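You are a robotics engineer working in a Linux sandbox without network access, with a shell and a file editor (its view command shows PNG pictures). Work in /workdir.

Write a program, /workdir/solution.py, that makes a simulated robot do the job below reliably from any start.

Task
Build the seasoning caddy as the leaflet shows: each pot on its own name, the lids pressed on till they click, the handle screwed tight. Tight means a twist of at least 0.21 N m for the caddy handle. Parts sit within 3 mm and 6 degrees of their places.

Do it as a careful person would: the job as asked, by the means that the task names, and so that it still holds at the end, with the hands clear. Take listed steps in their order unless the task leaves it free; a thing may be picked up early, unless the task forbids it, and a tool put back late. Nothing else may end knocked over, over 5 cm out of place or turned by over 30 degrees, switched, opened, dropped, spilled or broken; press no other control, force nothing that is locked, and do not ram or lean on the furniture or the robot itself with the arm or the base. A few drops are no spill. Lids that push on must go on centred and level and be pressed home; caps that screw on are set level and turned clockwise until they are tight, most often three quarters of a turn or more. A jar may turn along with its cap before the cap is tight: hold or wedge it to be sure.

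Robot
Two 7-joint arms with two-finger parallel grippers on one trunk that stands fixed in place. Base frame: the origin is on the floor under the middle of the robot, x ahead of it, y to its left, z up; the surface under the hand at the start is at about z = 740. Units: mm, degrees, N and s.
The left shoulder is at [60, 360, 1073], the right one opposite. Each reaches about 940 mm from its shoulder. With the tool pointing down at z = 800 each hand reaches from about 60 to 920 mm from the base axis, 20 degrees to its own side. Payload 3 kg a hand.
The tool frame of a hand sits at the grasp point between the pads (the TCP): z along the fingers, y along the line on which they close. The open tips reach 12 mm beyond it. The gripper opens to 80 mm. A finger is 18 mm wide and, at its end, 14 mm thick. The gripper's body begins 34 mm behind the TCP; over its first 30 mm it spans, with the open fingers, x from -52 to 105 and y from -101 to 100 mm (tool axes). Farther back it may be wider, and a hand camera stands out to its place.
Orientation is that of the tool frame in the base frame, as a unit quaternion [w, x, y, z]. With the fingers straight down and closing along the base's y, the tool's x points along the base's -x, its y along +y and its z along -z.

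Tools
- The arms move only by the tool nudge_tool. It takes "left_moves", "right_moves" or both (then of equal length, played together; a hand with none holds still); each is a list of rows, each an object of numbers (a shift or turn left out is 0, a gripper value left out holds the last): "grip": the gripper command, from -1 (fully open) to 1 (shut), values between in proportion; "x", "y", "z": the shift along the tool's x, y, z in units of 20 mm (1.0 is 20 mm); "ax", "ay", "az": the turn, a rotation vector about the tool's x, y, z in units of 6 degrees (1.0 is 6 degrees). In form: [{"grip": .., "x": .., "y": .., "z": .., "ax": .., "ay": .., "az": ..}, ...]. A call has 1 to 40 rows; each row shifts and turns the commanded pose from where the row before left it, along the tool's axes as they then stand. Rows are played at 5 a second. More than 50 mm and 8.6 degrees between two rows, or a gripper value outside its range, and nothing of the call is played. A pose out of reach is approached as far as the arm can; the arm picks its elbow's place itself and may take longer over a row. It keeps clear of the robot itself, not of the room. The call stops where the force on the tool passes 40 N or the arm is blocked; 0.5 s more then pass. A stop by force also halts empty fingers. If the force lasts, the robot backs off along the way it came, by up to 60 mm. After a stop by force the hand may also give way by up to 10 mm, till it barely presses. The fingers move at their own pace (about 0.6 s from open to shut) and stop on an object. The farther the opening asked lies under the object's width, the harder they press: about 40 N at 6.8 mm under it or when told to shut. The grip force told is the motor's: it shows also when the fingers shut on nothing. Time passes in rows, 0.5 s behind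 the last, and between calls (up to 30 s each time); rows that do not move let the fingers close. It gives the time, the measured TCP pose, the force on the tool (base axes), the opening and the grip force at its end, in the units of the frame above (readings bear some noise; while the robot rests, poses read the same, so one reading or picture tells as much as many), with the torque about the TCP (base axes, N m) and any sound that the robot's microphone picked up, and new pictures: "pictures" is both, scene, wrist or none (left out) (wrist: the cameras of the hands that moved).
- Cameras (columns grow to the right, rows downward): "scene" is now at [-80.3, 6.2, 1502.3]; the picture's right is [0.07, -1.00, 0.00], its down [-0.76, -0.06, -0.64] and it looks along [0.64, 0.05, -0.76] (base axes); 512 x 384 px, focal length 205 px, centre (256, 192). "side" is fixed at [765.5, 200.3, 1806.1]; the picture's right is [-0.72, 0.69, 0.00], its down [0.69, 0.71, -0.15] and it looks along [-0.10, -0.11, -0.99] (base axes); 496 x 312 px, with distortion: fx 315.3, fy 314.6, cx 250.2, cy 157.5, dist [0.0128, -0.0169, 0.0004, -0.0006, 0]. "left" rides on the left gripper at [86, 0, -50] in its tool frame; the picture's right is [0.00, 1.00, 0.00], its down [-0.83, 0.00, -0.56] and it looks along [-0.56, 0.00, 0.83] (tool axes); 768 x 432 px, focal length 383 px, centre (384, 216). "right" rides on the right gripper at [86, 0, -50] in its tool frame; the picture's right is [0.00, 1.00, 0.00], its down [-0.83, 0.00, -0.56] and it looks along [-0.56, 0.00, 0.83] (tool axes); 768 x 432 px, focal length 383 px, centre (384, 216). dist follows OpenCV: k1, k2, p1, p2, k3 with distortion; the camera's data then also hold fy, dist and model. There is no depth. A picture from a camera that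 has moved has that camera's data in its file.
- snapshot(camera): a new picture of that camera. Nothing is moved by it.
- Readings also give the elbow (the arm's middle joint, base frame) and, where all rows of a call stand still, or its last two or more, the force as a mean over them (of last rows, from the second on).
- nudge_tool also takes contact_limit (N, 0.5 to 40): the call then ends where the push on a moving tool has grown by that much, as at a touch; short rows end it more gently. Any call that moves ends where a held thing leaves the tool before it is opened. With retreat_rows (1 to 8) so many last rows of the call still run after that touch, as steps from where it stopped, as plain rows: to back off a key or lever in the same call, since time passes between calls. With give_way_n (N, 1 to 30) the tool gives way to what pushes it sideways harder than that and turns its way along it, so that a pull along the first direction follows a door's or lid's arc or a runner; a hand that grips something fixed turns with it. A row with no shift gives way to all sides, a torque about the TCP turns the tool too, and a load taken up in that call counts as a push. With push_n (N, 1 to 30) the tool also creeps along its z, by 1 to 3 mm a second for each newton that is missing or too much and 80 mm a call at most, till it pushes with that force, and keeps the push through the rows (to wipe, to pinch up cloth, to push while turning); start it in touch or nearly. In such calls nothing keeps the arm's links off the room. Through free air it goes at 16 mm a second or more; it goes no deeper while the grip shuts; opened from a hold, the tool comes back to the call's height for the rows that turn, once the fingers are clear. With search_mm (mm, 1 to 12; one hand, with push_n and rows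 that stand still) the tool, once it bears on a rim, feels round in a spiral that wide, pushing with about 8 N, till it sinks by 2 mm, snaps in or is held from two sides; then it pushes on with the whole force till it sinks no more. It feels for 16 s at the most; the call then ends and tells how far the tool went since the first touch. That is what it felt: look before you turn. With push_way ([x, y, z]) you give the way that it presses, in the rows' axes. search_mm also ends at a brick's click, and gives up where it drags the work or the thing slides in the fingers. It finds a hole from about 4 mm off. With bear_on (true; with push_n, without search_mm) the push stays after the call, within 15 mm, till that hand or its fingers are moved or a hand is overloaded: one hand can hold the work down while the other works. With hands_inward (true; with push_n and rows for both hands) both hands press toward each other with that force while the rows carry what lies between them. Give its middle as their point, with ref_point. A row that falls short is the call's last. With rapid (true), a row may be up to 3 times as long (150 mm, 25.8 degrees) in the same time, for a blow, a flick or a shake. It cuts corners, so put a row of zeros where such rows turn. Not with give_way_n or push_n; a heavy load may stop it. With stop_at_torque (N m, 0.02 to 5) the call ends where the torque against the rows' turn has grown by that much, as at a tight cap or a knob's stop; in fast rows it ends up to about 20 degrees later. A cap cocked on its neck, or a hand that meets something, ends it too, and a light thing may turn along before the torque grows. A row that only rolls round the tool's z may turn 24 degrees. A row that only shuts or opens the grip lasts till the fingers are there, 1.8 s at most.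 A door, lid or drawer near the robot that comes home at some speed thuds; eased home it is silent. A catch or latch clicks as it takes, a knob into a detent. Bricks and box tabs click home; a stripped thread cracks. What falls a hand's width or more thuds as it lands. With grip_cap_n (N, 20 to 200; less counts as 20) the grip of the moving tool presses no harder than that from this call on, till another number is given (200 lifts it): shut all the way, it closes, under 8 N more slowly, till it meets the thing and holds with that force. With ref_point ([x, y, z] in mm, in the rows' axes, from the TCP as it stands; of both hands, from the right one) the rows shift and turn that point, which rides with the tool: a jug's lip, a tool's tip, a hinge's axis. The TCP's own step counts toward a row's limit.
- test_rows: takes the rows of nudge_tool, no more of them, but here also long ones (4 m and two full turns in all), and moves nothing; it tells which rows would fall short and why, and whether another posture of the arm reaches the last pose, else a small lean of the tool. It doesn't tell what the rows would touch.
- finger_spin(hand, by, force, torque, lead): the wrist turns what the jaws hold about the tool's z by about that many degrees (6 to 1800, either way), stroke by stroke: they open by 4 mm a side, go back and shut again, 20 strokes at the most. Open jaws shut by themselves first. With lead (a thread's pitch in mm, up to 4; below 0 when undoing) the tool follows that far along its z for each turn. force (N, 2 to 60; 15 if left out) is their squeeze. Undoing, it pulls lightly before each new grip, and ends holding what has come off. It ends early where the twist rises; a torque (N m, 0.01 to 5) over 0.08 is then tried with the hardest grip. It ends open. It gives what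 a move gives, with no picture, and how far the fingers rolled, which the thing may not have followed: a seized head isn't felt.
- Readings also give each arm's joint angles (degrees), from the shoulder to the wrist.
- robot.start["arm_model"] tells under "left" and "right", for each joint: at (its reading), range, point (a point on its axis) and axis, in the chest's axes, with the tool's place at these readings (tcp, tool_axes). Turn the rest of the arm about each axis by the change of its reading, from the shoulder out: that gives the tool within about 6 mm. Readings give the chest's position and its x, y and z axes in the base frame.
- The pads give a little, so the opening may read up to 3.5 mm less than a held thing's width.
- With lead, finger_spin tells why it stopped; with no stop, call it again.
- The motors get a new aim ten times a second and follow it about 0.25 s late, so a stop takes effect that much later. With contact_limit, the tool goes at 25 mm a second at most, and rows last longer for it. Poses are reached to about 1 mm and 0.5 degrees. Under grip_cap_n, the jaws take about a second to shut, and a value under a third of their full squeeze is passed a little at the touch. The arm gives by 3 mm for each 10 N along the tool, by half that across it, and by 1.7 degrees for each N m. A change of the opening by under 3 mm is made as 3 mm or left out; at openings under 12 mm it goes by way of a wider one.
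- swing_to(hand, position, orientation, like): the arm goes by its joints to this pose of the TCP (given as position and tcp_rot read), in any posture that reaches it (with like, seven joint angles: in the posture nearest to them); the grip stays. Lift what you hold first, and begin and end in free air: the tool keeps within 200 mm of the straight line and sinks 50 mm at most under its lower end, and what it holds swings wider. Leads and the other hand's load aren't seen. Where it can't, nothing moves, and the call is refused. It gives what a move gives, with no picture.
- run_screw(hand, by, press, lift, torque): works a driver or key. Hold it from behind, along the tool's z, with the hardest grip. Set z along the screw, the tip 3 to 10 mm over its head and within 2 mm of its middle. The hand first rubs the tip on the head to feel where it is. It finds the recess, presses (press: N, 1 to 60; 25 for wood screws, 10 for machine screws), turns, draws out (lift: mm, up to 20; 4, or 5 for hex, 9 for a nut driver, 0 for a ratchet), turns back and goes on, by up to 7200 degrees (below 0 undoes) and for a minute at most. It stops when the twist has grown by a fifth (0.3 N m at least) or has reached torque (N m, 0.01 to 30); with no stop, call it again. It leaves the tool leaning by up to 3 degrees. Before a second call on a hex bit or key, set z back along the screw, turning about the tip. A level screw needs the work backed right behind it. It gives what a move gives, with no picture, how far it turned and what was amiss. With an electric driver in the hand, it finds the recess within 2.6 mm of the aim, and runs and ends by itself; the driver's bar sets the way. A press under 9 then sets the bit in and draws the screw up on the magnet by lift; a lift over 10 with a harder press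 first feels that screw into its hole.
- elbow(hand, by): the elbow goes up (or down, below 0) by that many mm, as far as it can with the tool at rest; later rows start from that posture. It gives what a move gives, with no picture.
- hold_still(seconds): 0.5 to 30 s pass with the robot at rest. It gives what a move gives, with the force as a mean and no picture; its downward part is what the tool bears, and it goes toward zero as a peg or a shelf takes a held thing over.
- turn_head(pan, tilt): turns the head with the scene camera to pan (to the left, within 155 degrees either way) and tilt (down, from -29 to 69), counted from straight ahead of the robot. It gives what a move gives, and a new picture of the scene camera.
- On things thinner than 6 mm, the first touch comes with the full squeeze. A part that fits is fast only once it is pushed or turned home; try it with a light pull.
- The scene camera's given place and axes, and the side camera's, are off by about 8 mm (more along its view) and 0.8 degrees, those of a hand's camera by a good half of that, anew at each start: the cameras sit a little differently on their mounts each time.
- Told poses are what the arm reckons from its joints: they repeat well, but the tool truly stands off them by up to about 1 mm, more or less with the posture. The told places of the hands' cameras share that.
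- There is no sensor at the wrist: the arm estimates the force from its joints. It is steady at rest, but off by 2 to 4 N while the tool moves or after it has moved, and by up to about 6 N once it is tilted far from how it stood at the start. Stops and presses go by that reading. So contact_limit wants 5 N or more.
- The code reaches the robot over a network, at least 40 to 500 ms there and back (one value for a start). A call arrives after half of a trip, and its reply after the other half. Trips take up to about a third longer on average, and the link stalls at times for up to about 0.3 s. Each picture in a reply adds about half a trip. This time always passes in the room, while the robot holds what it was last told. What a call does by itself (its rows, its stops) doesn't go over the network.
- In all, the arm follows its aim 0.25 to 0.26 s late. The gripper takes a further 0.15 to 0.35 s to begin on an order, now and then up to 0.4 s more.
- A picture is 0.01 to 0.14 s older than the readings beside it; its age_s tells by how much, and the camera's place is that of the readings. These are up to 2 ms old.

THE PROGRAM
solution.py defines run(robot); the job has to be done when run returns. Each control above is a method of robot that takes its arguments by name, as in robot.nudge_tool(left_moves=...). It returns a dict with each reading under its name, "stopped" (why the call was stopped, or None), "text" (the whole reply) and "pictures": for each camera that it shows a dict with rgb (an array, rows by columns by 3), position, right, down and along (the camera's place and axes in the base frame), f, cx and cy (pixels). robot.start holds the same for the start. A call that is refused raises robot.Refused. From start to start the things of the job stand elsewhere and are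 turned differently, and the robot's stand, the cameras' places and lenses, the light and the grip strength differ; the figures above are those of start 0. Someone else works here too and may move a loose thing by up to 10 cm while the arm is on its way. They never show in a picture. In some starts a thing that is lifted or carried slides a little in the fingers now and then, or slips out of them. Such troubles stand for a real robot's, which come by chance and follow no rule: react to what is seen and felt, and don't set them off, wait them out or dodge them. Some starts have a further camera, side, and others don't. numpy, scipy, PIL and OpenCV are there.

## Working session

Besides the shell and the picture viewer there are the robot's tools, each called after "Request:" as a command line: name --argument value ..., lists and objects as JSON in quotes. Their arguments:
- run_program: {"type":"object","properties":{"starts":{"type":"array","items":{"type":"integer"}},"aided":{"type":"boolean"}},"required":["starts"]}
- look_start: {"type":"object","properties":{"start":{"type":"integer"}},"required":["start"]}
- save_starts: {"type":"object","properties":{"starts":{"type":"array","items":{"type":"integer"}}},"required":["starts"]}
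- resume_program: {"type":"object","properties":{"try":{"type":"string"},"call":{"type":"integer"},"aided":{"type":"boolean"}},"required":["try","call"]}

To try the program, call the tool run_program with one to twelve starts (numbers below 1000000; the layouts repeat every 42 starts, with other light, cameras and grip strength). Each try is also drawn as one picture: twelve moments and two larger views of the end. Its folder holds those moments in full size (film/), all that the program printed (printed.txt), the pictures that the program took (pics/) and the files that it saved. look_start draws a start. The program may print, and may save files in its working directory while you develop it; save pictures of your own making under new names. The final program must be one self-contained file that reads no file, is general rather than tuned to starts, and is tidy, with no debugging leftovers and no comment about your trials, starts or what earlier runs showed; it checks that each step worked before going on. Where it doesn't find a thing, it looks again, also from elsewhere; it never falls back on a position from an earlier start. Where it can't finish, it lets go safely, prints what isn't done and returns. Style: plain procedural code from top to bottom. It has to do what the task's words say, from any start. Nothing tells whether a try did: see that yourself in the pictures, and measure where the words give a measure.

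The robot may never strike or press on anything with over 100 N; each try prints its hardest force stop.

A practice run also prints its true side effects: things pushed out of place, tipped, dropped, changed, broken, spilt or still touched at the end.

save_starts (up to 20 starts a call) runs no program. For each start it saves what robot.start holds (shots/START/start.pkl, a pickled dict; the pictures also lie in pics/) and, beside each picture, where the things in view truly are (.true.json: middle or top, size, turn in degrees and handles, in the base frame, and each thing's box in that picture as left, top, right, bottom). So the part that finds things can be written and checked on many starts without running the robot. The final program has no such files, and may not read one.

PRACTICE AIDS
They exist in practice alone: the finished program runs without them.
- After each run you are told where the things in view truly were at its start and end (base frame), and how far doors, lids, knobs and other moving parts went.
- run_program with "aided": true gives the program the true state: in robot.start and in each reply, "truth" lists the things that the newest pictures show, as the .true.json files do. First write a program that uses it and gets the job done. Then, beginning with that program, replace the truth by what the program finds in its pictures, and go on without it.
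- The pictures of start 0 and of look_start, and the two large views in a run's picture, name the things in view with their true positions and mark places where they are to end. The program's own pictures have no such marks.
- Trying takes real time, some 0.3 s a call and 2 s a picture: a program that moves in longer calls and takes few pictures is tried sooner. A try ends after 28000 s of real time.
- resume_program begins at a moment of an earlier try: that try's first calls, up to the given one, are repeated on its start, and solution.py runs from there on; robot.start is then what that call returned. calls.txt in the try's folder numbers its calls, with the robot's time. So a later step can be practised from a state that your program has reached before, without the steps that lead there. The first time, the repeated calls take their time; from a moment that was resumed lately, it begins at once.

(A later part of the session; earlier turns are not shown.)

```bash
cd /workdir/dev; cat p2_find.py
```

```text
# ---------------------------------------------------------------- finding things

# The table is mapped in square cells; MAP holds the x and y of each.
CELL = 2.5
MAP = np.dstack(np.mgrid[240:1100:CELL, -800:800:CELL])


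def layer(colour, z):
    """Map of how much a colour shows at a height over the table, as a mean over the survey."""
    if (colour, z) not in seen["layers"]:
        x, y = MAP[0, 0]
        cells = np.array([[0, CELL, x], [CELL, 0, y], [0, 0, TABLE + z], [0, 0, 1]])
        sums = np.zeros((2, *MAP.shape[:2]), np.float32)
        for view in seen["views"]:
            lens = np.c_[np.eye(3, 2) * view["f"], np.r_[view["centre"], 1], np.zeros(3)]
            to_pixels = lens @ np.linalg.inv(camera_pose(view)) @ cells
            sums += [cv2.warpPerspective(share & view["past fingers"], to_pixels, MAP.shape[1::-1],
                                         flags=cv2.INTER_LINEAR | cv2.WARP_INVERSE_MAP)
                     for share in (view["colours"][colour], 255)]
        seen["layers"][colour, z] = sums[0] / (sums[1] + 1)
    return seen["layers"][colour, z]


def patch(inner, outer, x=0.0, y=0.0):
    """Points that fill a ring or a disc."""
    grid = np.stack(np.meshgrid(*[np.arange(-outer, outer + 0.1, 1.25)] * 2), -1).reshape(-1, 2)
    radius = np.linalg.norm(grid, axis=1)
    return grid[(radius >= inner) & (radius <= outer)] + (x, y)


def strip(x_from, x_to, y_from, y_to):
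    """Points that fill a rectangle."""
    grid = np.meshgrid(np.arange(x_from, x_to + 0.1, 1.25), np.arange(y_from, y_to + 0.1, 1.25))
    return np.stack(grid, -1).reshape(-1, 2)


def clear_of(taken, room):
    """Mask of the map's cells on the table that keep some room from things."""
    on_table = cv2.blur(layer("table", 3) + layer("red", 3), (121, 121)) > 0.25
    free = distance(np.dstack([MAP, np.full(MAP.shape[:2], TABLE + 3)]), taken) > room
    return on_table & free & (MAP[..., 0] < 1040)


def around(frame, radius):
    """Mask of the map's cells near a pose."""
    return np.linalg.norm(MAP - frame[:2, 3], axis=2) < radius


def best_match(pattern, yaws, allowed=True):
    """Score and place of a pattern of (colour, height, points, share expected there).

    A share below zero asks for any other colour.
    """
    best = (-1.0, None)
    for yaw in yaws:
        parts = []
        for colour, z, points, share in pattern:
            cells = np.rint(points @ pose(yaw=yaw)[:2, :2].T / CELL).astype(int)
            half = abs(cells).max()
            kernel = np.zeros((2 * half + 1,) * 2, np.float32)
            np.add.at(kernel, tuple((cells + half).T), 1 / len(cells))
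            mean = cv2.filter2D(layer(colour, z), -1, kernel, borderType=cv2.BORDER_CONSTANT)
            parts.append(np.minimum(mean / share if share > 0 else (1 - mean) / -share, 1.15))
        score = (np.min(parts, axis=0) + np.mean(parts, axis=0)) / 2 * allowed
        cell = np.unravel_index(score.argmax(), score.shape)
        if score[cell] > best[0]:
            best = (score[cell], pose((*MAP[cell], TABLE), yaw))
    return best


def sheet():
    """Points on the metal of the plate."""
    points = strip(-81, 81, -81, 81)
    return points[np.linalg.norm(abs(points) - WELL_OFFSET, axis=1) > 30]


def mark(name, x=0.0, y=0.0, z=0.0):
    """The piece of a pattern by which an upright part shows from above."""
    colour, height, points = {"plate": ("grey", 3, sheet()), "lid": ("black", 22, patch(0, 5)),
                              "pot": (FILLING.get(name), 53, patch(0, 13)),
                              "handle": ("wood", 104, patch(0, 12))}[kind(name)]
    return colour, round(z) + height, points + (x, y), 0.9


def find_base():
    """The four coloured discs with the grey cross between them."""
    discs = [(FILLING[pot], 7, patch(17, 25, i * WELL_OFFSET, j * WELL_OFFSET), 0.8)
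             for pot, (i, j) in zip(POTS, QUARTERS)]
    cross = np.vstack([strip(-80, 80, -12, 12), strip(-12, 12, -80, 80)])
    return best_match(discs + [("grey", 7, cross, 1)], range(0, 360, 6))


def find_plate(taken):
    """A grey square with four open wells, on the table or on a low rest."""
    wells = np.vstack([patch(0, 26, i * WELL_OFFSET, j * WELL_OFFSET) for i, j in QUARTERS])
    border = strip(-94, 94, -94, 94)
    border = border[abs(border).max(1) > 87]
    matches = []
    for z in (3, 12, 17):
        score, frame = best_match([("grey", z, sheet(), 1), ("grey", z, wells, -1),
                                   ("grey", z, border, -1)], range(0, 90, 5), clear_of(taken, 40))
        matches.append((score, shifted(frame, z=z - 3)))
    return max(matches, key=lambda match: match[0])


def find_fallen_plate(taken, base):
    """Some matches, the best first, for a plate that rests on anything, level or aslant: its
    middle hole between four bare ribs."""
    ribs = np.vstack([strip(-60, 60, -6, 6), strip(-6, 6, -60, 60)])
    ribs = ribs[np.linalg.norm(ribs, axis=1) > 11]
    rims = np.vstack([patch(24, 31, i * WELL_OFFSET, j * WELL_OFFSET) for i, j in QUARTERS])
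    room, off_base, matches = clear_of(taken, 50), ~around(base, 20), []
    for z in range(5, 80, 5):
        pattern = [("edge", z, patch(0, 4), 0.8), ("edge", z, ribs, -0.9),
                   ("edge", z, patch(9, 20), -0.9), ("edge", z, rims, 0.35), ("grey", z, ribs, 1)]
        score, frame = best_match(pattern, range(0, 90, 6), room & (off_base | (z > 30)))
        matches.append((score, shifted(frame, z=z - 3)))
    best = sorted(matches, key=lambda match: -match[0])[:5]
    return best + [(score, frame @ pose(yaw=yaw, pitch=25) @ pose(yaw=-yaw))
                   for score, frame in best if frame[2, 3] > TABLE + 25
                   for yaw in range(0, 360, 60)]


def find_standing_pot(name, taken):
    """Some matches, the best first, for the bright ring of a pot's rim around its filling."""
    pattern = [("line", 69, patch(24.5, 26.5), 0.5), ("line", 69, patch(12, 20), -0.8),
               ("line", 69, patch(31, 35), -0.8), mark(name)]
    room, matches = clear_of(taken, 15), []
    for _ in range(3):
        matches.append(best_match(pattern, [0], room))
        room &= ~around(matches[-1][1], 25)
    return matches


def find_lying_pot(name, taken):
    """Some matches, the best first, for the bright arc of a pot's rim and the body behind it.
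    The red filling is too like the table, so there the arc of the pot's bottom has to do."""
    def arc(x, offsets):
        return np.array([[x, side * y] for y in offsets for side in (1, -1)])

    rim = [("line", 52, arc(0, (1, 4, 7, 10)), 0.65), ("line", 47, arc(0, (13, 15, 17, 19)), 0.6),
           ("line", 39, arc(0, (21, 23, 24)), 0.45), ("line", 52, strip(6, 10, -10, 10), -0.95)]
    body = [(FILLING[name], 42, strip(-62, -42, -14, 14), 0.5),
            ("table", 24, strip(-62, -20, 10, 22), -1),
            ("table", 24, strip(-62, -20, -22, -10), -1)]
    if FILLING[name] == "red":
        body = [("line", 52, arc(-68, (1, 4, 7, 10)), 0.25)]
    rim_room, body_room, matches = clear_of(taken, 0), clear_of(taken, 8), []
    for yaw in range(0, 360, 18):
        from_middle = np.rint(pose(yaw=yaw)[:2, 0] * 40 / CELL).astype(int)
        matches.append(best_match(rim + body, (yaw - 6, yaw, yaw + 6),
                                  rim_room & np.roll(body_room, from_middle, (0, 1))))
    return [(score, frame @ pose((-69, 0, 27), pitch=-90))
            for score, frame in sorted(matches, key=lambda match: -match[0])[:4]]


def find_lid(taken):
    """A grey disc with a black knob."""
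    return best_match([("grey", 9, patch(12, 25), 1), ("grey", 9, patch(30, 35), -1),
                       mark("lid")], [0], clear_of(taken, 15))


def find_lying_handle(taken):
    """A wooden knob with a thin grey rod beside it."""
    beside = np.vstack([strip(-80, -20, 10, 15), strip(-80, -20, -15, -10)])
    score, frame = best_match([("wood", 16, strip(-13, 13, -13, 13), 0.85),
                               ("grey", 16, strip(-95, -18, -3, 3), 0.8), ("grey", 16, beside, -1),
                               ("wood", 16, patch(25, 30), -0.9)],
                              range(0, 360, 5), clear_of(taken, 0))
    return score, frame @ pose((-102, 0, 12), pitch=-87.7)


def find_standing_handle(taken):
    """A wooden knob high over a small grey flange."""
    return best_match([("wood", 110, patch(0, 14), 0.7), ("wood", 98, patch(0, 14), 0.8),
                       ("wood", 104, patch(30, 36), -0.9), ("grey", 3, patch(8, 11), 0.5)],
                      [0], clear_of(taken, 10))


def find_leaflet():
    """The foot of the leaflet, which leans back from there."""
    sides = np.vstack([strip(-2, 6, 217, 225), strip(-2, 6, -225, -217)])
    score, frame = best_match([("grey", 3, strip(4, 16, -200, 200), 1), ("grey", 3, sides, -1),
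                               ("grey", 3, strip(-14, -4, -200, 200), -1)], range(-12, 13, 2))
    return score, frame @ pose(pitch=-27)


def find_walls():
    """Whatever lies beyond the table's left and right edges counts as a wall."""
    on_table = (layer("table", 3) + layer("red", 3))[(MAP[:, 0, 0] > 520) & (MAP[:, 0, 0] < 850)]
    across = MAP[0, on_table.mean(0) > 0.6, 1]
    if len(across):
        things["left wall"] = pose((0, across.max() + 100, 0))
        things["right wall"] = pose((0, across.min() - 100, 0))


def find_caddy(former):
    """The base with the plate and whatever else is in place, near where it was."""
    pattern = [mark("plate", z=36)]
    for pot, lid in zip(POTS, LIDS):
        top = lid if lid in done else pot
        discs = (FILLING[pot], 7, patch(0, 25, *SEATS[pot][:2]), 0.3)
        pattern.append(mark(top, *SEATS[top]) if top in done else discs)
    return best_match(pattern, heading(former[:2, 0]) + np.arange(-40, 41, 4), around(former, 130))


def find_in_seat(name, place):
    """A part in, or loosely on, a seat of the caddy."""
    z = place[2, 3] - TABLE
    score, frame = best_match([mark(name, z=z)], [heading(place[:2, 0])],
                              around(place, 35 if name in LIDS else 3))
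    return score, shifted(frame, z=z)
```

```bash
cd /workdir/dev; cat p3_motion.py
```

```text
# ---------------------------------------------------------------- moving

PALM, FINGERS = skin(SOLIDS["palm"]), skin(finger_solids(2))
SWING_HEIGHT = 1000.0
PARK = np.array([400.0, 400, 1075])  # where the left hand waits, and mirrored the right one
NO_WAY = "no way"


def command(control, **arguments):
    """Call one of the robot's controls; keep its readings and count the clicks."""
    reply = getattr(link["robot"], control)(**arguments)
    link["readings"] = reply
    heard = str(reply.get("heard", ""))
    link["clicks"] += "snap" in heard or "click" in heard
    return reply


def reading(hand, name):
    return link["readings"][f"{hand}_{name}"]


def tool(hand):
    """The measured pose of a hand."""
    w, x, y, z = reading(hand, "tcp_rot")
    frame = pose(reading(hand, "position"))
    frame[:3, :3] = Rotation.from_quat([x, y, z, w]).as_matrix()
    return frame


def from_shoulder(hand, frame):
    """From the arm's shoulder to where the tool's axis meets the wrist."""
    return frame[..., :3, 3] - 207 * frame[..., :3, 2] - SHOULDER[hand]


def posture(hand, frames):
    """The posture with the elbow straight up for a tool pose, or for each of several."""
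    line, along, side = from_shoulder(hand, frames), frames[..., :3, 2], SIDE[hand]
    forearm = line
    for _ in range(5):
        offset = unit(forearm - dot(forearm, along)[..., None] * along)
        wrist = line - 88 * offset
        reach = np.linalg.norm(wrist, axis=-1)
        slope = np.arccos(np.clip((reach ** 2 + 47600) / (786 * reach), -1, 1))[..., None] + 0.21
        across = unit(np.cross((0, 0, 1), wrist))
        forearm = np.cos(slope) * unit(wrist) + np.sin(slope) * np.cross(across, unit(wrist))
    outward, below = np.cross(across, (0, 0, 1)), np.cross(across, forearm)
    upper_arm = wrist - 384 * forearm + 82.5 * below
    shoulder = angle(upper_arm[..., 2], dot(upper_arm, outward)) - 14.6
    elbow = angle(dot(forearm, outward), -forearm[..., 2]) + 90 - shoulder
    roll = -angle(dot(along, below), dot(along, across)) * side
    bend = np.degrees(np.arccos(dot(forearm, along)))
    twist = angle(-dot(offset, frames[..., :3, 0]), -dot(offset, frames[..., :3, 1])) * side
    joints = [-heading(wrist) * side, shoulder, 0, elbow, roll, bend, (twist + 225) % 360 - 225]
    return Posture(joints, reach, SHOULDER[hand] + upper_arm)


def wall_room(hand, point):
    """How far a point is from the table's edge on this hand's side, beyond which a wall may be."""
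    wall = things.get(hand + " wall")
    return 150.0 if wall is None else SIDE[hand] * (wall[1, 3] - np.asarray(point)[..., 1]) - 100


def coordinates(hand, frame):
    """x, y, z, yaw, pitch, roll of a tool pose, the yaw counted within the wrist's range."""
    upright = Rotation.from_matrix(frame[:3, :3] @ np.diag([-1.0, 1, -1]))
    yaw, pitch, roll = upright.as_euler("ZYX", degrees=True)
    middle = heading(from_shoulder(hand, frame)) - 45 * SIDE[hand]
    return np.r_[frame[:3, 3], (yaw - middle + 180) % 360 - 180 + middle, -pitch, roll]


def path(hand, start, goal, stride, turn):
    """Tool poses from start to goal, about stride mm and turn degrees apart. The line bends
    toward the shoulder where the arm would not reach."""
    first, last = coordinates(hand, start), coordinates(hand, goal)
    change = last - first
    count = int(max(np.linalg.norm(change[:3]) / stride, np.linalg.norm(change[3:]) / turn)) + 1
    poses = [tool_pose(place[:3], *place[3:]) for place in np.linspace(first, last, count + 1)]
    reaches = posture(hand, np.array(poses)).reach
    excess = (reaches - max(708, reaches[0], reaches[-1])).clip(0)
    return [shifted(frame, *(-by * unit(from_shoulder(hand, frame)[:2])))
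            for frame, by in zip(poses, excess)]


def play(hand, poses, **limits):
    """Take the steps between these poses, from wherever the tool has been told to be."""
    steps = [step_between(*pair) / (20, 20, 20, 6, 6, 6) for pair in zip(poses, poses[1:])]
    rows = [dict(zip(("x", "y", "z", "ax", "ay", "az"), step.tolist())) for step in steps]
    return command("nudge_tool", **{hand + "_moves": rows}, **limits)["stopped"]


def move(hand, goal, stride=32.0, turn=7.5, **limits):
    """Take the tool straight to a pose. Gives the reason if it was stopped on the way."""
    poses = path(hand, arms[hand]["aim"], goal, stride, turn)
    for first in range(0, len(poses) - 1, 40):
        leg = poses[first:first + 41]
        stopped = play(hand, leg, **limits)
        miss = step_between(leg[-1], tool(hand))
        if stopped or abs(miss).max() > 8:
            arms[hand]["aim"] = tool(hand)
            return stopped or NO_WAY
    arms[hand]["aim"] = goal @ small_step(miss * (0.4 if np.linalg.norm(miss[:3]) < 2 else 1))
    return None


def move_exactly(hand, goal):
    """Move, and make up for what the arm falls short by."""
    for _ in range(3):
        move(hand, goal, 20)
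        miss = step_between(goal, tool(hand))
        if np.linalg.norm(miss[:3]) < 0.35 and np.linalg.norm(miss[3:]) < 0.15:
            break


def rise(hand, by, stride=15.0):
    move(hand, shifted(arms[hand]["aim"], z=by), stride)


def set_fingers(hand, opening, **limits):
    command("nudge_tool", **{hand + "_moves": [{"grip": 1 - opening / 40}]}, **limits)


def swing(hand, goal):
    """Go through free air by the joints, into the posture with the elbow up. Gives the reason
    if the arm was stopped or found no way."""
    x, y, z, w = Rotation.from_matrix(goal[:3, :3]).as_quat()
    joints = np.array(posture(hand, goal).joints)
    try:
        reply = command("swing_to", hand=hand, position=goal[:3, 3].tolist(),
                        orientation=[w, x, y, z], like=joints.tolist())
    except link["robot"].Refused:
        return NO_WAY
    arms[hand]["aim"] = tool(hand)
    return reply["stopped"]


def unwind(hand, toward):
    """Swing to a pose with the fingers down in which all joints are far from their ends."""
    line = unit(toward[:2, 3] - SHOULDER[hand][:2])
    x, y = SHOULDER[hand][:2] + 500 * line
    return swing(hand, tool_pose((x, y, PARK[2]), heading(line) - 45 * SIDE[hand]))


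def move_in_legs(hand, goal):
    """A long move. Under rows the elbow strays sideways, so near a wall it is set upright again
    after each short leg."""
    for _ in range(30):
        room = max(60, wall_room(hand, reading(hand, "elbow")))
        legs = path(hand, arms[hand]["aim"], goal, 0.7 * room, room / 5)
        stopped = move(hand, legs[1], 25 if arms[hand]["held"] else 32)
        upright = wall_room(hand, posture(hand, tool(hand)).elbow)
        if wall_room(hand, reading(hand, "elbow")) < min(150, upright - 25):
            command("elbow", hand=hand, by=100)
        if stopped or len(legs) == 2:
            break
    return stopped


def hand_points(opening, held=None):
    """Surface points of the hand, and of a part that it holds, in the tool frame."""
    points = [PALM, FINGERS + np.sign(FINGERS) * (0, opening / 2 - 1, 0)]
    if held:
        points.append(transform(held.pose, skin(SOLIDS[kind(held.name)])))
    return np.vstack(points)


def others(*names):
    """All things but these."""
    return {name: frame for name, frame in things.items() if name not in names}


def at_height(frame, z):
    return shifted(frame, z=z - frame[2, 3])


def pass_over(hand, goal):
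    """Go up, across and down to a pose, just high enough to clear everything."""
    arm = arms[hand]
    points = hand_points(reading(hand, "finger_gap"), arm["held"])
    scene = others("left wall", "right wall", arm["held"] and arm["held"].name)
    start = arm["aim"]
    swept = np.vstack([transform(at_height(frame, 0), points)
                       for frame in path(hand, start, goal, 25, 12)])
    spare = 10 if arm["held"] else 0  # what is held may slide down
    height = max(start[2, 3], goal[2, 3], TABLE + 80 + spare - swept[:, 2].min())
    while height < 1120 and distance(swept + (0, 0, height - spare), scene).min() < 9:
        height += 5
    for waypoint in (at_height(start, height), at_height(goal, height), goal):
        if abs(step_between(arm["aim"], waypoint)).max() > 1.5 and move_in_legs(hand, waypoint):
            return False
    return True


def go_to(hand, goal):
    """Reach a pose. Long ways go by the joints, but for those of a part that is held upright."""
    start = arms[hand]["aim"]
    change = coordinates(hand, goal) - coordinates(hand, start)
    far = np.linalg.norm(change[:2]) > 120 or np.linalg.norm(change[3:]) > 90
    steep = max(lean(start), lean(goal)) > 45
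    if (steep and (far or abs(change[4]) > 25)) or (far and not arms[hand]["held"]):
        high = [at_height(frame, max(frame[2, 3], SWING_HEIGHT)) for frame in (start, goal)]
        if start[2, 3] < SWING_HEIGHT and move_in_legs(hand, high[0]):
            return False
        stopped = swing(hand, high[1])
        if stopped == NO_WAY:
            stopped = unwind(hand, goal) or swing(hand, high[1])
        if stopped and (steep or stopped != NO_WAY):
            return False
    return pass_over(hand, goal)


def park(hand):
    """Take a hand to where it is clear of the work and of the other arm."""
    if not arms[hand]["parked"]:
        arms[hand]["parked"] = go_to(hand, tool_pose(PARK * (1, SIDE[hand], 1), 0, -10))


def travel(hand, goal):
    """Go to a pose with the other arm out of the way. False if something stopped the arm."""
    park(OTHER[hand])
    arms[hand]["parked"] = False
    return go_to(hand, goal)


def look(hand):
    picture = link["robot"].snapshot(camera=hand)["pictures"][hand]
    return make_view(hand, picture, tool(hand), reading(hand, "finger_gap"))


# ---------------------------------------------------------------- planning

# The pitches at which a part is gripped to be fitted, stood up, and moved as it lies.
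PITCHES = {"plate": (0, 6, 12, 18, 27, 36), "pot": (0, 10, 20, 30, 42),
           "lid": (0, 10, 20, 30, 37, 53), "handle": (0, 6, 12)}
STAND_UP, LYING = (66, 78), (66, 78, 90, 102, 114)


def grasp(grip, spin, pitch):
    """The tool's pose in the frame of a part that it holds."""
    across = pose(yaw=spin) @ tool_pose((-grip.aside, 0, grip.height), 0, pitch)
    return across @ pose((0, 0, -grip.short), 90 * grip.endwise)


def above_table(frame, opening):
    """The tool pose, raised if the finger tips would be under the table's top."""
    tips = np.array([[x, side * (opening / 2 + 12), 12] for x in (-8, 8) for side in (1, -1)])
    return shifted(frame, z=max(0.0, TABLE - transform(frame, tips)[:, 2].min()))


def posture_cost(hand, frames):
    """How awkward each of some tool poses is for an arm; infinite if it is out of its range."""
    (*_, roll, bend, twist), reach, elbow = posture(hand, frames)
    leans, room, wound = lean(frames), wall_room(hand, elbow), abs(twist + 45)
    # A nearly straight wrist drives the elbow out only if the tool leans and the arm is folded.
    bend = np.where(((leans < 4) & (bend > 2)) | ((reach > 680) & (bend > 10)), bend.clip(25), bend)
    tips_and_wrists = np.array([frames[:, :2, 3] - back * frames[:, :2, 2] for back in (0, 207)])
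    from_parked = np.linalg.norm(tips_and_wrists - PARK[:2] * (1, -SIDE[hand]), axis=2).min(0)
    in_range = ((240 < reach) & (reach < 716) & (abs(roll) < 115) & (20 < bend) & (bend < 150)
                & (wound < 146) & (room > 80) & (leans < 80) & (from_parked > 240)
                & (frames[:, 1, 3] * SIDE[hand] > -240))
    cost = (leans / 2 + leans.clip(0, 40) ** 2 / 60 + (reach - 670).clip(0) ** 2 / 60
            + (40 - bend).clip(0) ** 2 / 20 + (abs(twist) + abs(roll)) / 30
            + (wound - 100).clip(0) * (600 - reach).clip(0) / 100
            + np.maximum(130 - room, 0) ** 2 / 40)
    return np.where(in_range, cost, np.inf)


def hand_places(hand, name, frame, grip, pitch, opening, scene):
    """The best places at which the hand has room on a part at a pose."""
    if name == "plate":
        spins = range(0 if grip.aside else 45, 360, 90)
    elif lying(frame):
        spins = heading(frame[2, :2]) + np.add.outer((0, 180), (-24, -12, 0, 12, 24)).ravel()
    else:
        outward = heading(frame[:3, 3] - SHOULDER[hand]) - heading(frame[:2, 0])
        spins = outward + np.arange(0, 360, 15)
    poses = np.array([above_table(frame @ grasp(grip, spin, pitch), opening) for spin in spins])
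    costs = posture_cost(hand, poses)
    scene = {other: place for other, place in scene.items() if other != name and (
        kind(other) in ("wall", "leaflet") or np.linalg.norm((place - frame)[:2, 3]) < 380)}
    points, places = hand_points(opening), []
    if name == "plate":
        points = points[points[:, 2] < 1]  # the tips go into the wells only as far as they can
    for cost, spin, goal in sorted(zip(costs, spins, poses)):
        if cost == np.inf or sum(place.cost <= cost for place in places) >= 2:
            break
        placed = transform(goal, points)
        palm = placed[:len(PALM)]
        room = min(distance(placed, scene).min(), palm[:, 2].min() - TABLE - 14)
        if room < 1.5 or distance(palm, {name: frame}).min() < 1:
            continue
        rows, columns = np.rint((placed[placed[:, 2] < TABLE + 15, :2] - MAP[0, 0]) / CELL).T
        wood = map_coordinates(layer("wood", 12), [rows, columns], order=0).max(initial=0.45)
        askew = abs(goal[2, 1]) if lying(frame) else 0
        misses = np.abs([step_between(miss, goal) for miss in arms[hand]["missed"]]).reshape(-1, 6)
        cost += max(0, 12 - room) ** 2 / 4 + 120 * (wood - 0.45) + 60 * askew
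        cost += 15 * ((misses.max(1) < 10).sum() + (misses[:, :3].max(1) < 20).sum())
        cost += grip.short + grip.aside / 2
        places.append(Place(cost, spin, coordinates(hand, goal)[3], lean(goal)))
    return sorted(places)[:2]


def picks(name, pitches, scene):
    """Hand, grip, pitch and the best places for every way of taking a part where it is."""
    signed = {sign * pitch for pitch in pitches for sign in (1, -1)}
    for hand, grip, pitch in product(SIDE, GRIPS[shape(name, things[name])], signed):
        if abs(pitch) == 90 if grip.endwise else abs(pitch) >= 3 * grip.short:
            places = hand_places(hand, name, things[name], grip, pitch, grip.opening, scene)
            if places:
                yield hand, grip, pitch, places


def carries(name, targets, pitches):
    """Ways to carry a part to one of some places, cheapest first; the first place is the best."""
    if name == "plate" and things[name][2, 3] < TABLE + 12:
        pitches = [0]  # a plate that lies flat on something is held by the very tips of the fingers
    ways = []
    for hand, grip, pitch, places in picks(name, pitches, things):
        for rank, target in enumerate(targets):
            drops = hand_places(hand, name, target, grip, pitch, grip.width + 10, things)
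            for start, end in product(places, drops):
                sweep = abs(start.yaw - end.yaw) * min(start.lean, end.lean) / 100
                ways.append(Way(rank + start.cost + end.cost + sweep, hand, grip, pitch,
                                start.spin, target, end.spin))
    return sorted(ways, key=lambda way: way.cost)


def cheapest(ways):
    return min((way.cost for way in ways), default=np.inf)


def ways_to_seat(name):
    """Carries that bring a part straight to its seat."""
    return [] if lying(things[name]) else carries(name, [seat(name)], PITCHES[kind(name)])


def free_spots(name, size):
    """Some places on the bare table with this much room around them, the handiest first."""
    bare = (layer("table", 3) + layer("red", 3) > 0.6).astype(np.uint8)
    room = cv2.distanceTransform(bare, cv2.DIST_L2, 5)[::8, ::8].ravel() * CELL
    spots = MAP[::8, ::8].reshape(-1, 2)
    points = np.c_[spots, np.full(len(spots), TABLE + 3)]
    room = np.minimum(room, distance(points, others(name))) - size
    from_caddy = np.linalg.norm(spots - things["base"][:2, 3], axis=1)
    detour = from_caddy + np.linalg.norm(spots - things[name][:2, 3], axis=1)
    cost = (detour / 4 + abs(spots[:, 0] - 540) / 2 + abs(spots[:, 1]) / 3
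            + 2 * (50 - room).clip(0) + 2 * (190 + size - from_caddy).clip(0))
    chosen = []
    for index in np.argsort(cost):
        if room[index] > 10 and all(np.linalg.norm(spots[index] - spot) > 70 for spot in chosen):
            chosen.append(spots[index])
            if len(chosen) == 10:
                break
    return [pose((*spot, TABLE)) for spot in chosen]


def ways_to_lay_down(name):
    """Carries that leave a lying part lying, with its top toward the robot."""
    resting = pose((-58, 0, 12), pitch=-87.7) if name == "handle" else pose((-35, 0, 27), pitch=-90)
    targets = [spot @ pose(yaw=yaw) @ resting
               for spot in free_spots(name, 75) for yaw in (135, 225)]
    return carries(name, targets, LYING)


def cost_from(place, name, ways):
    """What the cheapest of a part's ways would cost if the part were at another place."""
    source, things[name] = things[name], place
    cost = cheapest(ways(name))
    things[name] = source
    return cost


def ways_to_pass_on(name, limit):
    """Carries to a place on the table from where a part gets to its seat at less than some cost.
    A lying part is stood up there, unless that is much easier after laying it down elsewhere."""
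    def stand_up(part):
        return carries(part, targets, STAND_UP)

    size = {"plate": 120, "pot": 45, "lid": 35, "handle": 35}[kind(name)]
    targets = [spot for spot in free_spots(name, size)
               if cost_from(spot, name, ways_to_seat) < limit]
    if not lying(things[name]):
        return carries(name, targets, PITCHES[kind(name)])
    upright, flat = stand_up(name), ways_to_lay_down(name)
    if upright and flat:
        in_two = flat[0].cost + cost_from(flat[0].target, name, stand_up)
        return flat if in_two + 10 < upright[0].cost else upright
    return upright or flat
```

```bash
cd /workdir/dev; cat p4_steps.py
```

```text
# ---------------------------------------------------------------- looking around

FOUND = 0.68  # the least score of a pattern that counts


def seat(name):
    """The pose in which a part belongs."""
    return things["base"] @ pose(SEATS[name])


def at_seat(name, frame):
    """Is this pose that of the part's seat, as nearly as the pictures can tell?"""
    miss = step_between(seat(name), frame)
    slack = 2 if name == "plate" else 6
    return np.linalg.norm(miss[:2]) < 5 and abs(miss[2]) < slack and tilt(frame) < slack


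def leeway(name, frame):
    """How far the shifts and turns of a part that has been found may be off."""
    if name == "plate":
        return 10, 10, 12, 20, 20, 6
    if lying(frame):
        return (0.5, 8, 8, 6, 0.05, 0.01) if name in POTS else (4, 8, 8, 4, 5, 0.01)
    return (8, 8, 6, 10, 10, 2) if on_caddy(frame) else (8, 8, 0.3, 0.05, 0.05, 0.01)


def move_caddy(base):
    """Note a new pose of the base; the parts that are done go with it."""
    change = base @ np.linalg.inv(things["base"])
    for name in done | {"base"}:
        things[name] = change @ things[name]


def photograph_table(variant):
    """Pictures of the whole table from both hands; each variant takes them from other places."""
    dx, dy = ((0, 0), (-55, -25), (-20, -60))[variant % 3]
    seen.update(views=[], layers={}, count=seen.get("count", 0) + 1)
    for hand in sorted(SIDE, key=lambda hand: arms[hand]["parked"]):
        set_fingers(hand, 80)
        for x, y, pitch in ((460, 90, -8), (680, 110, 0), (675, 380, 0), (420, 360, -6)):
            travel(hand, tool_pose((x + dx, (y + dy) * SIDE[hand], 1075), 0, pitch))
            seen["views"].append(look(hand))


def guesses(name):
    """Scores and poses at which the survey may show a part, the likeliest first."""
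    if name == "plate":
        yield find_plate(things)
    elif name == "handle":
        yield max(find_lying_handle(others("plate")), find_standing_handle(things),
                  key=lambda match: match[0])
    else:
        yield from [find_lid(things)] if name in LIDS else find_standing_pot(name, things)
    step = next(step for step in STEPS if not done.issuperset(step))
    if name in step:
        yield from (find_in_seat(name, seat(part)) for part in step if part not in done)
    if name == "plate":
        yield from find_fallen_plate(others("base"), things["base"])
    elif name in POTS:
        yield from find_lying_pot(name, things)


def find_parts():
    """Find the parts that are not yet done. An outline has to bear out each doubtful guess."""
    missing = [name for name in PARTS if name not in done]
    for name in missing:
        things.pop(name, None)
    for name in missing:
        for rank, (score, frame) in enumerate(guesses(name)):
            if score < FOUND:
                continue
            fitted, quality = measure(name, frame, seen["views"], things, leeway(name, frame))
            if quality > {"lying pot": 0.65, "lid": 0.45}.get(shape(name, frame), 0.55):
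                frame = fitted
            elif rank or score < 0.85 or name in POTS:
                continue
            if distance(transform(frame, np.array([0, 0, 6])), others(*done)) > -4:
                things[name] = frame
                break


def survey():
    """Look the table over again, from other places than the last time."""
    photograph_table(seen["count"])
    former = things["base"]
    if not locate_caddy(seen["views"]):
        move_caddy((find_caddy(former) if "plate" in done else find_base())[1])
        if not locate_caddy(seen["views"]):
            move_caddy(former)
    find_parts()


def calibrate(hand):
    """Learn how the camera sits on the hand from pictures of the base taken all around."""
    shoulder = SHOULDER[hand][:2]
    line = things["base"][:2, 3] - shoulder
    span = np.linalg.norm(line)
    sightings = []
    for reach, z, turn in ((min(span - 110, 680), 930, 0), (min(span, 730), 905, 80),
                           (min(span, 730), 905, 0), (min(span, 730), 905, -80)):
        travel(hand, tool_pose((*(shoulder + line / span * reach), z), heading(line) + turn))
        view = look(hand)
        frame, quality = measure("base", things["base"], [view], things, (8, 8, 8, 2, 2, 4), 16)
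        if quality > 0.7:
            sightings.append((view["told"], np.linalg.inv(camera_pose(view)) @ frame))
    if len(sightings) < 3:
        return False

    def base_at(values):
        return things["base"] @ pose((values[6], values[7], 0), values[8])

    def residuals(values):
        misses = [step_between(base_at(values), told @ small_step(values[:6]) @ sighting)
                  for told, sighting in sightings]
        weighted = np.array(misses) * (1, 1, 1, 2, 2, 3)
        return np.r_[values[:6] / (20, 20, 20, 2, 2, 2), weighted.ravel()]

    fit = least_squares(residuals, np.zeros(9))
    if abs(fit.fun[6:]).max() > 2:
        return False
    arms[hand]["correction"] = small_step(fit.x[:6])
    things["base"] = base_at(fit.x)
    return True


def get_bearings():
    """Find the base, the leaflet and the walls, calibrate both cameras, find the parts."""
    waiting = ["right", "left"]
    for variant in range(4):
        photograph_table(variant)
        find_walls()
        score, frame = find_leaflet()
        if score > 0.6:
            things["leaflet"] = frame
        score, frame = find_base()
        if score > 0.55:
            things["base"] = frame
            waiting = [hand for hand in waiting if not calibrate(hand)]
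        if not waiting:
            seen["layers"].clear()
            find_parts()
            return True
    return False


def locate_caddy(views):
    """Measure the caddy anew. False if it isn't within a few mm of where it was."""
    name = "plate" if "plate" in done else "base"
    frame, quality = measure(name, things[name], views, things, (8, 8, 0.05, 0.02, 0.02, 4))
    if quality > 0.5:
        x, y, *_, yaw = step_between(things[name], frame)
        move_caddy(things["base"] @ pose((x, y, 0), yaw))
    return quality > 0.5


# ---------------------------------------------------------------- picking and setting down

def holding(hand):
    """Does the fingers' gap still match the part that was taken?"""
    held = arms[hand]["held"]
    return bool(held) and abs(reading(hand, "finger_gap") - held.width) < 4


def locate(hand, name, hold):
    """Measure a part from above its grasp. False if it isn't where it was."""
    for _ in range(3):
        frame = things[name] @ hold
        lowest = transform(frame, hand_points(reading(hand, "finger_gap")))[:, 2].min()
        over = shifted(frame, z=max(125 if name == "plate" else 75, TABLE + 82 - lowest))
        if not travel(hand, over):
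            return False
        views = [look(hand)]
        if lying(things[name]):
            sideways = over[:3, 1] * -np.sign(over[:3, 1] @ from_shoulder(hand, over))
            travel(hand, shifted(over, *(sideways * 70 + (0, 0, 10))))
            views.append(look(hand))
        frame, quality = measure(name, things[name], views, things, leeway(name, things[name]))
        if quality < 0.55:
            return False
        moved = np.linalg.norm(frame[:3, 3] - things[name][:3, 3])
        things[name] = frame
        if moved < 12:
            return travel(hand, at_height(frame @ hold, over[2, 3]))
    return False


def take_hold(name, way):
    """Come down on a part, feeling for anything in the way, and shut the fingers on it."""
    hand, grip, spin = way.hand, way.grip, way.pick_spin
    if name != "plate":
        things[name], spin = things[name] @ pose(yaw=spin), 0
    hold = grasp(grip, spin, way.pitch)
    set_fingers(hand, grip.opening, grip_cap_n=200)
    arms[hand]["missed"].append(things[name] @ hold)
    if not locate(hand, name, hold):
        return False
    wanted = things[name] @ hold
    goal = above_table(wanted, grip.opening)
    to_table = goal[2, 3] > wanted[2, 3]
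    move_exactly(hand, at_height(goal, arms[hand]["aim"][2, 3]))
    touched = move(hand, shifted(goal, z=10), 5, contact_limit=7)
    if not touched:
        touched = move(hand, shifted(goal, z=-2.5 * to_table), 1.2, contact_limit=5)
    if touched:
        rise(hand, 1)
    short = tool(hand)[2, 3] - wanted[2, 3]
    if short < 12.5 and (name == "plate" or tool(hand)[2, 3] - goal[2, 3] < 7):
        set_fingers(hand, 0)
        in_hand = np.linalg.inv(shifted(wanted, z=short)) @ things[name]
        arms[hand]["held"] = Held(name, in_hand, grip.width, spin)
    if holding(hand):
        arms[hand]["missed"].pop()
    else:
        let_go(hand, grip.opening)
    return holding(hand)


def measure_held(hand, view):
    """See how the part sits in the fingers now: it may have slid down in them. Of a pot, only
    a short arc of the rim shows."""
    held = arms[hand]["held"]
    former = view["tool"] @ held.pose
    spread = {"plate": (3, 3, 3, 3, 3, 1), "pot": (0.01, 1, 2, 0.01, 0.01, 0.01),
              "lid": (2, 1, 1, 0.02, 0.15, 0.01), "handle": (2, 1, 0.4, 0.4, 4, 0.01)}
    fits = []
    for drop in (0, 4, 8, 12):
        frame, quality = measure(held.name, shifted(former, z=-drop), [view], {},
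                                 spread[kind(held.name)], 4)
        if quality > (0.55 if held.name in POTS else 0.4):
            aside = np.linalg.norm((frame - former)[:2, 3])
            fits.append((quality - 0.04 * aside - 0.012 * drop, frame))
    if fits:
        frame = max(fits, key=lambda fit: fit[0])[1]
        arms[hand]["held"] = held._replace(pose=np.linalg.inv(view["tool"]) @ frame)


def pick(name, way):
    """Take a part and lift it a little. False if it isn't in the fingers then."""
    if not take_hold(name, way):
        return False
    rise(way.hand, 25, 5)
    if not holding(way.hand):
        let_go(way.hand, way.grip.opening)
    elif not lying(things[name]):
        measure_held(way.hand, look(way.hand))
    return holding(way.hand)


def let_go(hand, opening):
    """Open the fingers and draw back upward."""
    arms[hand]["held"] = None
    set_fingers(hand, opening)
    rise(hand, 45, 8)


def tool_for(hand, place, spin):
    """Tool pose that puts the held part at a place, with the hand turned by spin on it."""
    held = arms[hand]["held"]
    return place @ pose(yaw=spin - held.spin) @ np.linalg.inv(held.pose)


def lower(hand, goal, start, spare):
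    """Feel the way down from start mm over a pose to spare mm under it; gives the height left."""
    move_exactly(hand, shifted(goal, z=start))
    move(hand, shifted(goal, z=-spare), 2, contact_limit=6)
    return tool(hand)[2, 3] - goal[2, 3]


def release_gently(hand):
    """Lower what the hand holds till it bears on something, and let it go there."""
    def touch_down():
        aim = arms[hand]["aim"]
        lowest = transform(aim, hand_points(held.width, held))[:, 2].min()
        return move(hand, shifted(aim, z=TABLE - lowest - 8), 2.5, contact_limit=6)

    held = arms[hand]["held"]
    if holding(hand):
        if touch_down() == NO_WAY:
            unwind(hand, things[held.name])
            touch_down()
        rise(hand, 1)
        set_fingers(hand, held.width + 4)
        things[held.name] = tool(hand) @ held.pose
    let_go(hand, min(80, max(held.width + 16, 50 if held.name == "handle" else 0)))


def set_down(hand, places):
    """Put the held part on the table, at the first (place, spin) that the arm gets to."""
    name, _, width, _ = arms[hand]["held"]
    for place, spin in places:
        above = shifted(above_table(tool_for(hand, place, spin), width), z=18)
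        if holding(hand) and travel(hand, above) and holding(hand):
            move_exactly(hand, above)
            release_gently(hand)
            things[name] = place
            return True
    release_gently(hand)
    return False


def pass_on(name, ways):
    """Bring a part to another place on the table, or else back to where it was."""
    if not ways or not pick(name, ways[0]):
        return False
    hand = ways[0].hand
    alike = [(way.target, way.drop_spin) for way in ways if way[1:5] == ways[0][1:5]]
    return set_down(hand, alike[:5] + [(things[name], arms[hand]["held"].spin)])


# ---------------------------------------------------------------- assembling

# Per part: height over its seat of the look before, height where feeling starts, height under
# which it has gone in, and the distance between tries.
ENTRY = {"plate": (85, 24, 6.0, 1.1), "pot": (92, 50, 21.0, 1.8), "lid": (60, 22, 5.5, 1.4),
         "handle": (80, 28, 8.0, 1.4)}
TIGHT = 0.21  # N m
HANDLE_LENGTH = 117


def take_aim(hand, name, spin):
    """From above the caddy, see the held part and its seat together. Gives the tool's goal."""
    over = shifted(tool_for(hand, seat(name), spin), z=ENTRY[kind(name)][0])
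    if not (travel(hand, over) and holding(hand)):
        return None
    view = look(hand)
    measure_held(hand, view)
    things[name] = view["tool"] @ arms[hand]["held"].pose
    if not locate_caddy([view]):
        return None
    place = seat(name)
    if name in LIDS:
        pot = POTS[LIDS.index(name)]
        play_in_well = (0.6, 0.6, 0.3, 0.05, 0.05, 0.01)
        rim, quality = measure(pot, seat(pot), [view], things, play_in_well, 1.5)
        if quality > 0.6:
            place[:2, 3] = rim[:2, 3]
    return tool_for(hand, place, spin)


def insert(hand, name, spin):
    """Lower the held part into its seat, trying round the aim where it meets a rim. A lid is
    in only when it has clicked."""
    _, start, inside, spacing = ENTRY[kind(name)]
    clicks = link["clicks"]
    for radius, bearings in ((0, [0]), (1, [0, 120, 240]), (0, [0]), (1, [60, 180, 300]),
                             (2, [30, 150, 270]), (2, [90, 210, 330])):
        goal = take_aim(hand, name, spin)
        if goal is None:
            return False
        move(hand, at_height(goal, arms[hand]["aim"][2, 3]))
        for bearing in bearings:
            spot = shifted(goal, *(pose(yaw=bearing)[:2, 0] * radius * spacing))
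            left = lower(hand, spot, start, 0.5 if name == "handle" else 3)
            if not holding(hand):
                return False
            if left < inside:
                return name not in LIDS or press_home(hand, clicks)
    return False


def step_down(hand, by):
    """A small step of the commanded pose, which may lie inside what the tool presses on."""
    return play(hand, [shifted(arms[hand]["aim"], z=-z) for z in np.linspace(0, by, 4)])


def press_home(hand, clicks):
    """Press a lid step by step till it clicks, then take the pressure off."""
    for _ in range(18):
        push = reading(hand, "contact_force")[2]
        if link["clicks"] > clicks or push > 37 or step_down(hand, 1.5):
            break
    for _ in range(4):
        push = reading(hand, "contact_force")[2]
        if push > 6:
            step_down(hand, 0.33 * (2 - push))
    arms[hand]["aim"] = tool(hand)
    return link["clicks"] > clicks


def turn_knob(hand, knob, pitch, yaws, squeeze):
    """Go to the first yaw, squeeze if told to, and turn on. Gives the moment at each further yaw.

    The knob draws the fingers round its true axis, and its given place is corrected by that.
    """
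    poses = [tool_pose(knob, yaw, pitch) for yaw in yaws]
    set_fingers(hand, 44)
    move(hand, poses[0], turn=8.4)
    move_exactly(hand, poses[0])
    if squeeze:
        set_fingers(hand, 0, grip_cap_n=squeeze)
    first, moments = tool(hand), []
    for start, goal in zip(poses, poses[1:]):
        play(hand, path(hand, start, goal, 30, 6))
        moments.append(reading(hand, "moment")[2])
    arms[hand]["aim"] = tool(hand)
    if squeeze:
        knob[:2] = (first + tool(hand))[:2, 3] / 2
    return moments


def feel_twist(hand, knob, pitch, ahead, squeeze):
    """The twist that the handle bears. Single moments are too noisy, so this is the mean over
    small steps with the fingers shut, less that with the fingers open."""
    yaws = ahead + np.arange(30, -25, -3)
    idle = np.mean(turn_knob(hand, knob, pitch, yaws, 0)[5:])
    return np.mean(turn_knob(hand, knob, pitch, yaws, squeeze)[5:]) - idle


def feel_top(hand, knob, pitch, ahead):
    """The height of the knob's top, by touching it with shut fingers."""
    set_fingers(hand, 44)
    move(hand, tool_pose(knob + (0, 0, 40), ahead, pitch), 10)
    set_fingers(hand, 0)
    lower(hand, tool_pose(knob + (0, 0, 20), ahead, pitch), 16, 0)
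    top = transform(tool(hand), np.array([[-8, 0, 12], [8, 0, 12]]))[:, 2].min()
    move(hand, tool_pose(knob + (0, 0, 40), ahead, pitch), 10)
    return top


def screw_tight(hand):
    """Run the handle down its four turns of thread and tighten it; it must then sit on the plate.

    The fingers' squeeze limits the twist: they slip at about 0.01 N m for each newton.
    """
    knob = transform(seat("handle"), np.array([0, 0, GRIPS["handle"][0].height + 2]))
    ahead = heading(from_shoulder(hand, tool(hand)))
    pitch = min(PITCHES["handle"], key=lambda pitch: posture_cost(
        hand, np.array([tool_pose(knob, ahead + yaw, pitch) for yaw in (-35, 35)])).max())
    sweep = 35 if pitch else 85
    twist = 0.0
    for turn, squeeze in ((1460, 34), (170, 40), (340, 40), (340, 40), (340, 40)):
        for _ in range(0, turn, 2 * sweep):
            turn_knob(hand, knob, pitch, (ahead + sweep, ahead - sweep), 24)
            if not holding(hand):
                return False
        twist = feel_twist(hand, knob, pitch, ahead, squeeze)
        if twist > TIGHT + 0.03:
            break
    else:
        return False
    if feel_top(hand, knob, pitch, ahead) < seat("handle")[2, 3] + HANDLE_LENGTH + 2.2:
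        return True
    for _ in range(0, 500, 2 * sweep):  # it has jammed on the way down: free it for another go
        turn_knob(hand, knob, pitch, (ahead - sweep, ahead + sweep), 200)
    return False


def finish(hand, name):
    """Make the held part fast in its seat, let it go and look at it."""
    if name in LIDS or (name == "handle" and screw_tight(hand)):
        fast.add(name)
    elif name != "handle":
        rise(hand, 1)
    let_go(hand, arms[hand]["held"].width + 11)
    rise(hand, 50 if name == "plate" else 30)
    view, things[name] = look(hand), seat(name)
    if name != "plate":
        locate_caddy([view])
    spread = (5, 5, 5, 3, 3, 2) if name == "plate" else (3, 3, 2, 0.3, 0.3, 0.01)
    things[name], quality = measure(name, seat(name), [view], things, spread, 4)
    return quality > 0.45 and tick_off(name)


def tick_off(name):
    """Count a part as done if it was seen in its seat and, where it has to be, is fast."""
    if name in things and at_seat(name, things[name]) and name in ["plate", *POTS, *fast]:
        things[name] = seat(name)
        done.add(name)
    return name in done


def press_again(hand, name, clicks):
    """Press a lid that was found on its pot. If it doesn't click, it has to be home already."""
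    clicked = press_home(hand, clicks)
    return clicked or (tool(hand) @ arms[hand]["held"].pose)[2, 3] < seat(name)[2, 3] + 2.5


def fit_part(name):
    """One go at putting a part in its seat. False if the table has to be looked over again."""
    if name not in things or tick_off(name):
        return name in done
    seated = at_seat(name, things[name])  # but not yet fast: it is not lifted again
    aslant = name in LIDS and on_caddy(things[name]) and not seated  # the table will level it
    ways = [] if aslant else ways_to_seat(name)
    awkward = cheapest(ways) > 110 and not seated
    detours = ways_to_pass_on(name, cheapest(ways) - 70) if awkward else []
    if detours or not ways:
        return pass_on(name, detours)
    way, hand, clicks = ways[0], ways[0].hand, link["clicks"]
    if not (take_hold(name, way) if seated else pick(name, way)):
        return False
    source, spin = things[name], arms[hand]["held"].spin
    ready = seated and (name == "handle" or press_again(hand, name, clicks))
    if ready or insert(hand, name, way.drop_spin):
        return finish(hand, name)
    if holding(hand):
        arms[hand]["missed"].append(source @ grasp(way.grip, spin, way.pitch))
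        set_down(hand, [(source, spin)])
    else:
        let_go(hand, way.grip.opening)
    return False


def in_the_way(name):
    """Does this loose part rest on the plate, or lie where the full caddy would hinder the hand?"""
    if name == "plate" or np.linalg.norm((things[name] - things["base"])[:2, 3]) > 320:
        crowded = False
    else:
        full = {"seated " + part: seat(part) for part in PARTS[:-1]}
        pitches = LYING if lying(things[name]) else PITCHES[kind(name)]
        now, later = (cheapest(places[0] for *_, places in picks(name, pitches, scene))
                      for scene in (things, {**things, **full}))
        crowded = later > max(45, now + 25)
    if crowded or name != "handle" or "plate" not in set(things) - done:
        return crowded
    axis = transform(things["handle"], np.c_[np.zeros((20, 2)), np.linspace(0, HANDLE_LENGTH, 20)])
    axis[:, 2] = things["plate"][2, 3] + 2
    return distance(axis, {"plate": things["plate"]}).min() < 8


def clear_the_way(step):
    """Move aside the parts of later steps that are in the way. False if one of them was lost."""
    for name in PARTS[PARTS.index(step[-1]) + 1:]:
        if name in things and in_the_way(name):
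            ways = ways_to_lay_down(name) if lying(things[name]) else ways_to_pass_on(name, 110)
            if ways and not pass_on(name, ways):
                return False
    return True


def take_handiest_lid(name):
    """The lids are all alike. Give this name to the one that sits on its pot, else to one that
    has fallen on the caddy, else to the one that is the easiest to bring over."""
    def rank(lid):
        seats = [other for other in LIDS if at_seat(other, things[lid])]
        if seats:
            return (0 if name in seats else 3), 0
        if on_caddy(things[lid]):
            return 1, 0
        return 2, cheapest(carries(lid, [seat(name)], PITCHES["lid"]))

    loose = [lid for lid in LIDS if lid in things and lid not in done]
    if loose:
        best = min(loose, key=rank)
        frame, former = things.pop(best), things.pop(name, None)
        things[name] = frame
        if former is not None:
            things[best] = former


def work_on(name, step):
    """Up to three goes at a part, with a new look at the table after each that fails."""
    for _ in range(3):
        if name in LIDS:
            take_handiest_lid(name)
        if not (clear_the_way(step) and fit_part(name)):
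            survey()
        if name in done:
            return


def assemble():
    """Go through the leaflet's steps; none is begun before the one before it is complete."""
    for step in STEPS:
        if "handle" in step:
            survey()
        for name in sorted(step, key=lambda name: -seat(name)[0, 3]) * 3:
            if name not in done:
                work_on(name, step)
        if not done.issuperset(step):
            return


def run(robot):
    for record in (arms, things, done, fast, seen):
        record.clear()
    link.update(robot=robot, readings=robot.start, clicks=0)
    for hand in SIDE:
        arms[hand] = {"aim": tool(hand), "correction": np.eye(4), "held": None, "parked": False,
                      "missed": []}
    try:
        if get_bearings():
            assemble()
    except Exception as error:  # a refused call or a failed fit: the hands still have to let go
        print("Stopped:", repr(error))
    for hand in SIDE:
        if arms[hand]["held"]:
            release_gently(hand)
        park(hand)
    missing = [name for name in PARTS if name not in done]
    print("Not done: " + ", ".join(missing) if missing else "The caddy is built.")
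```

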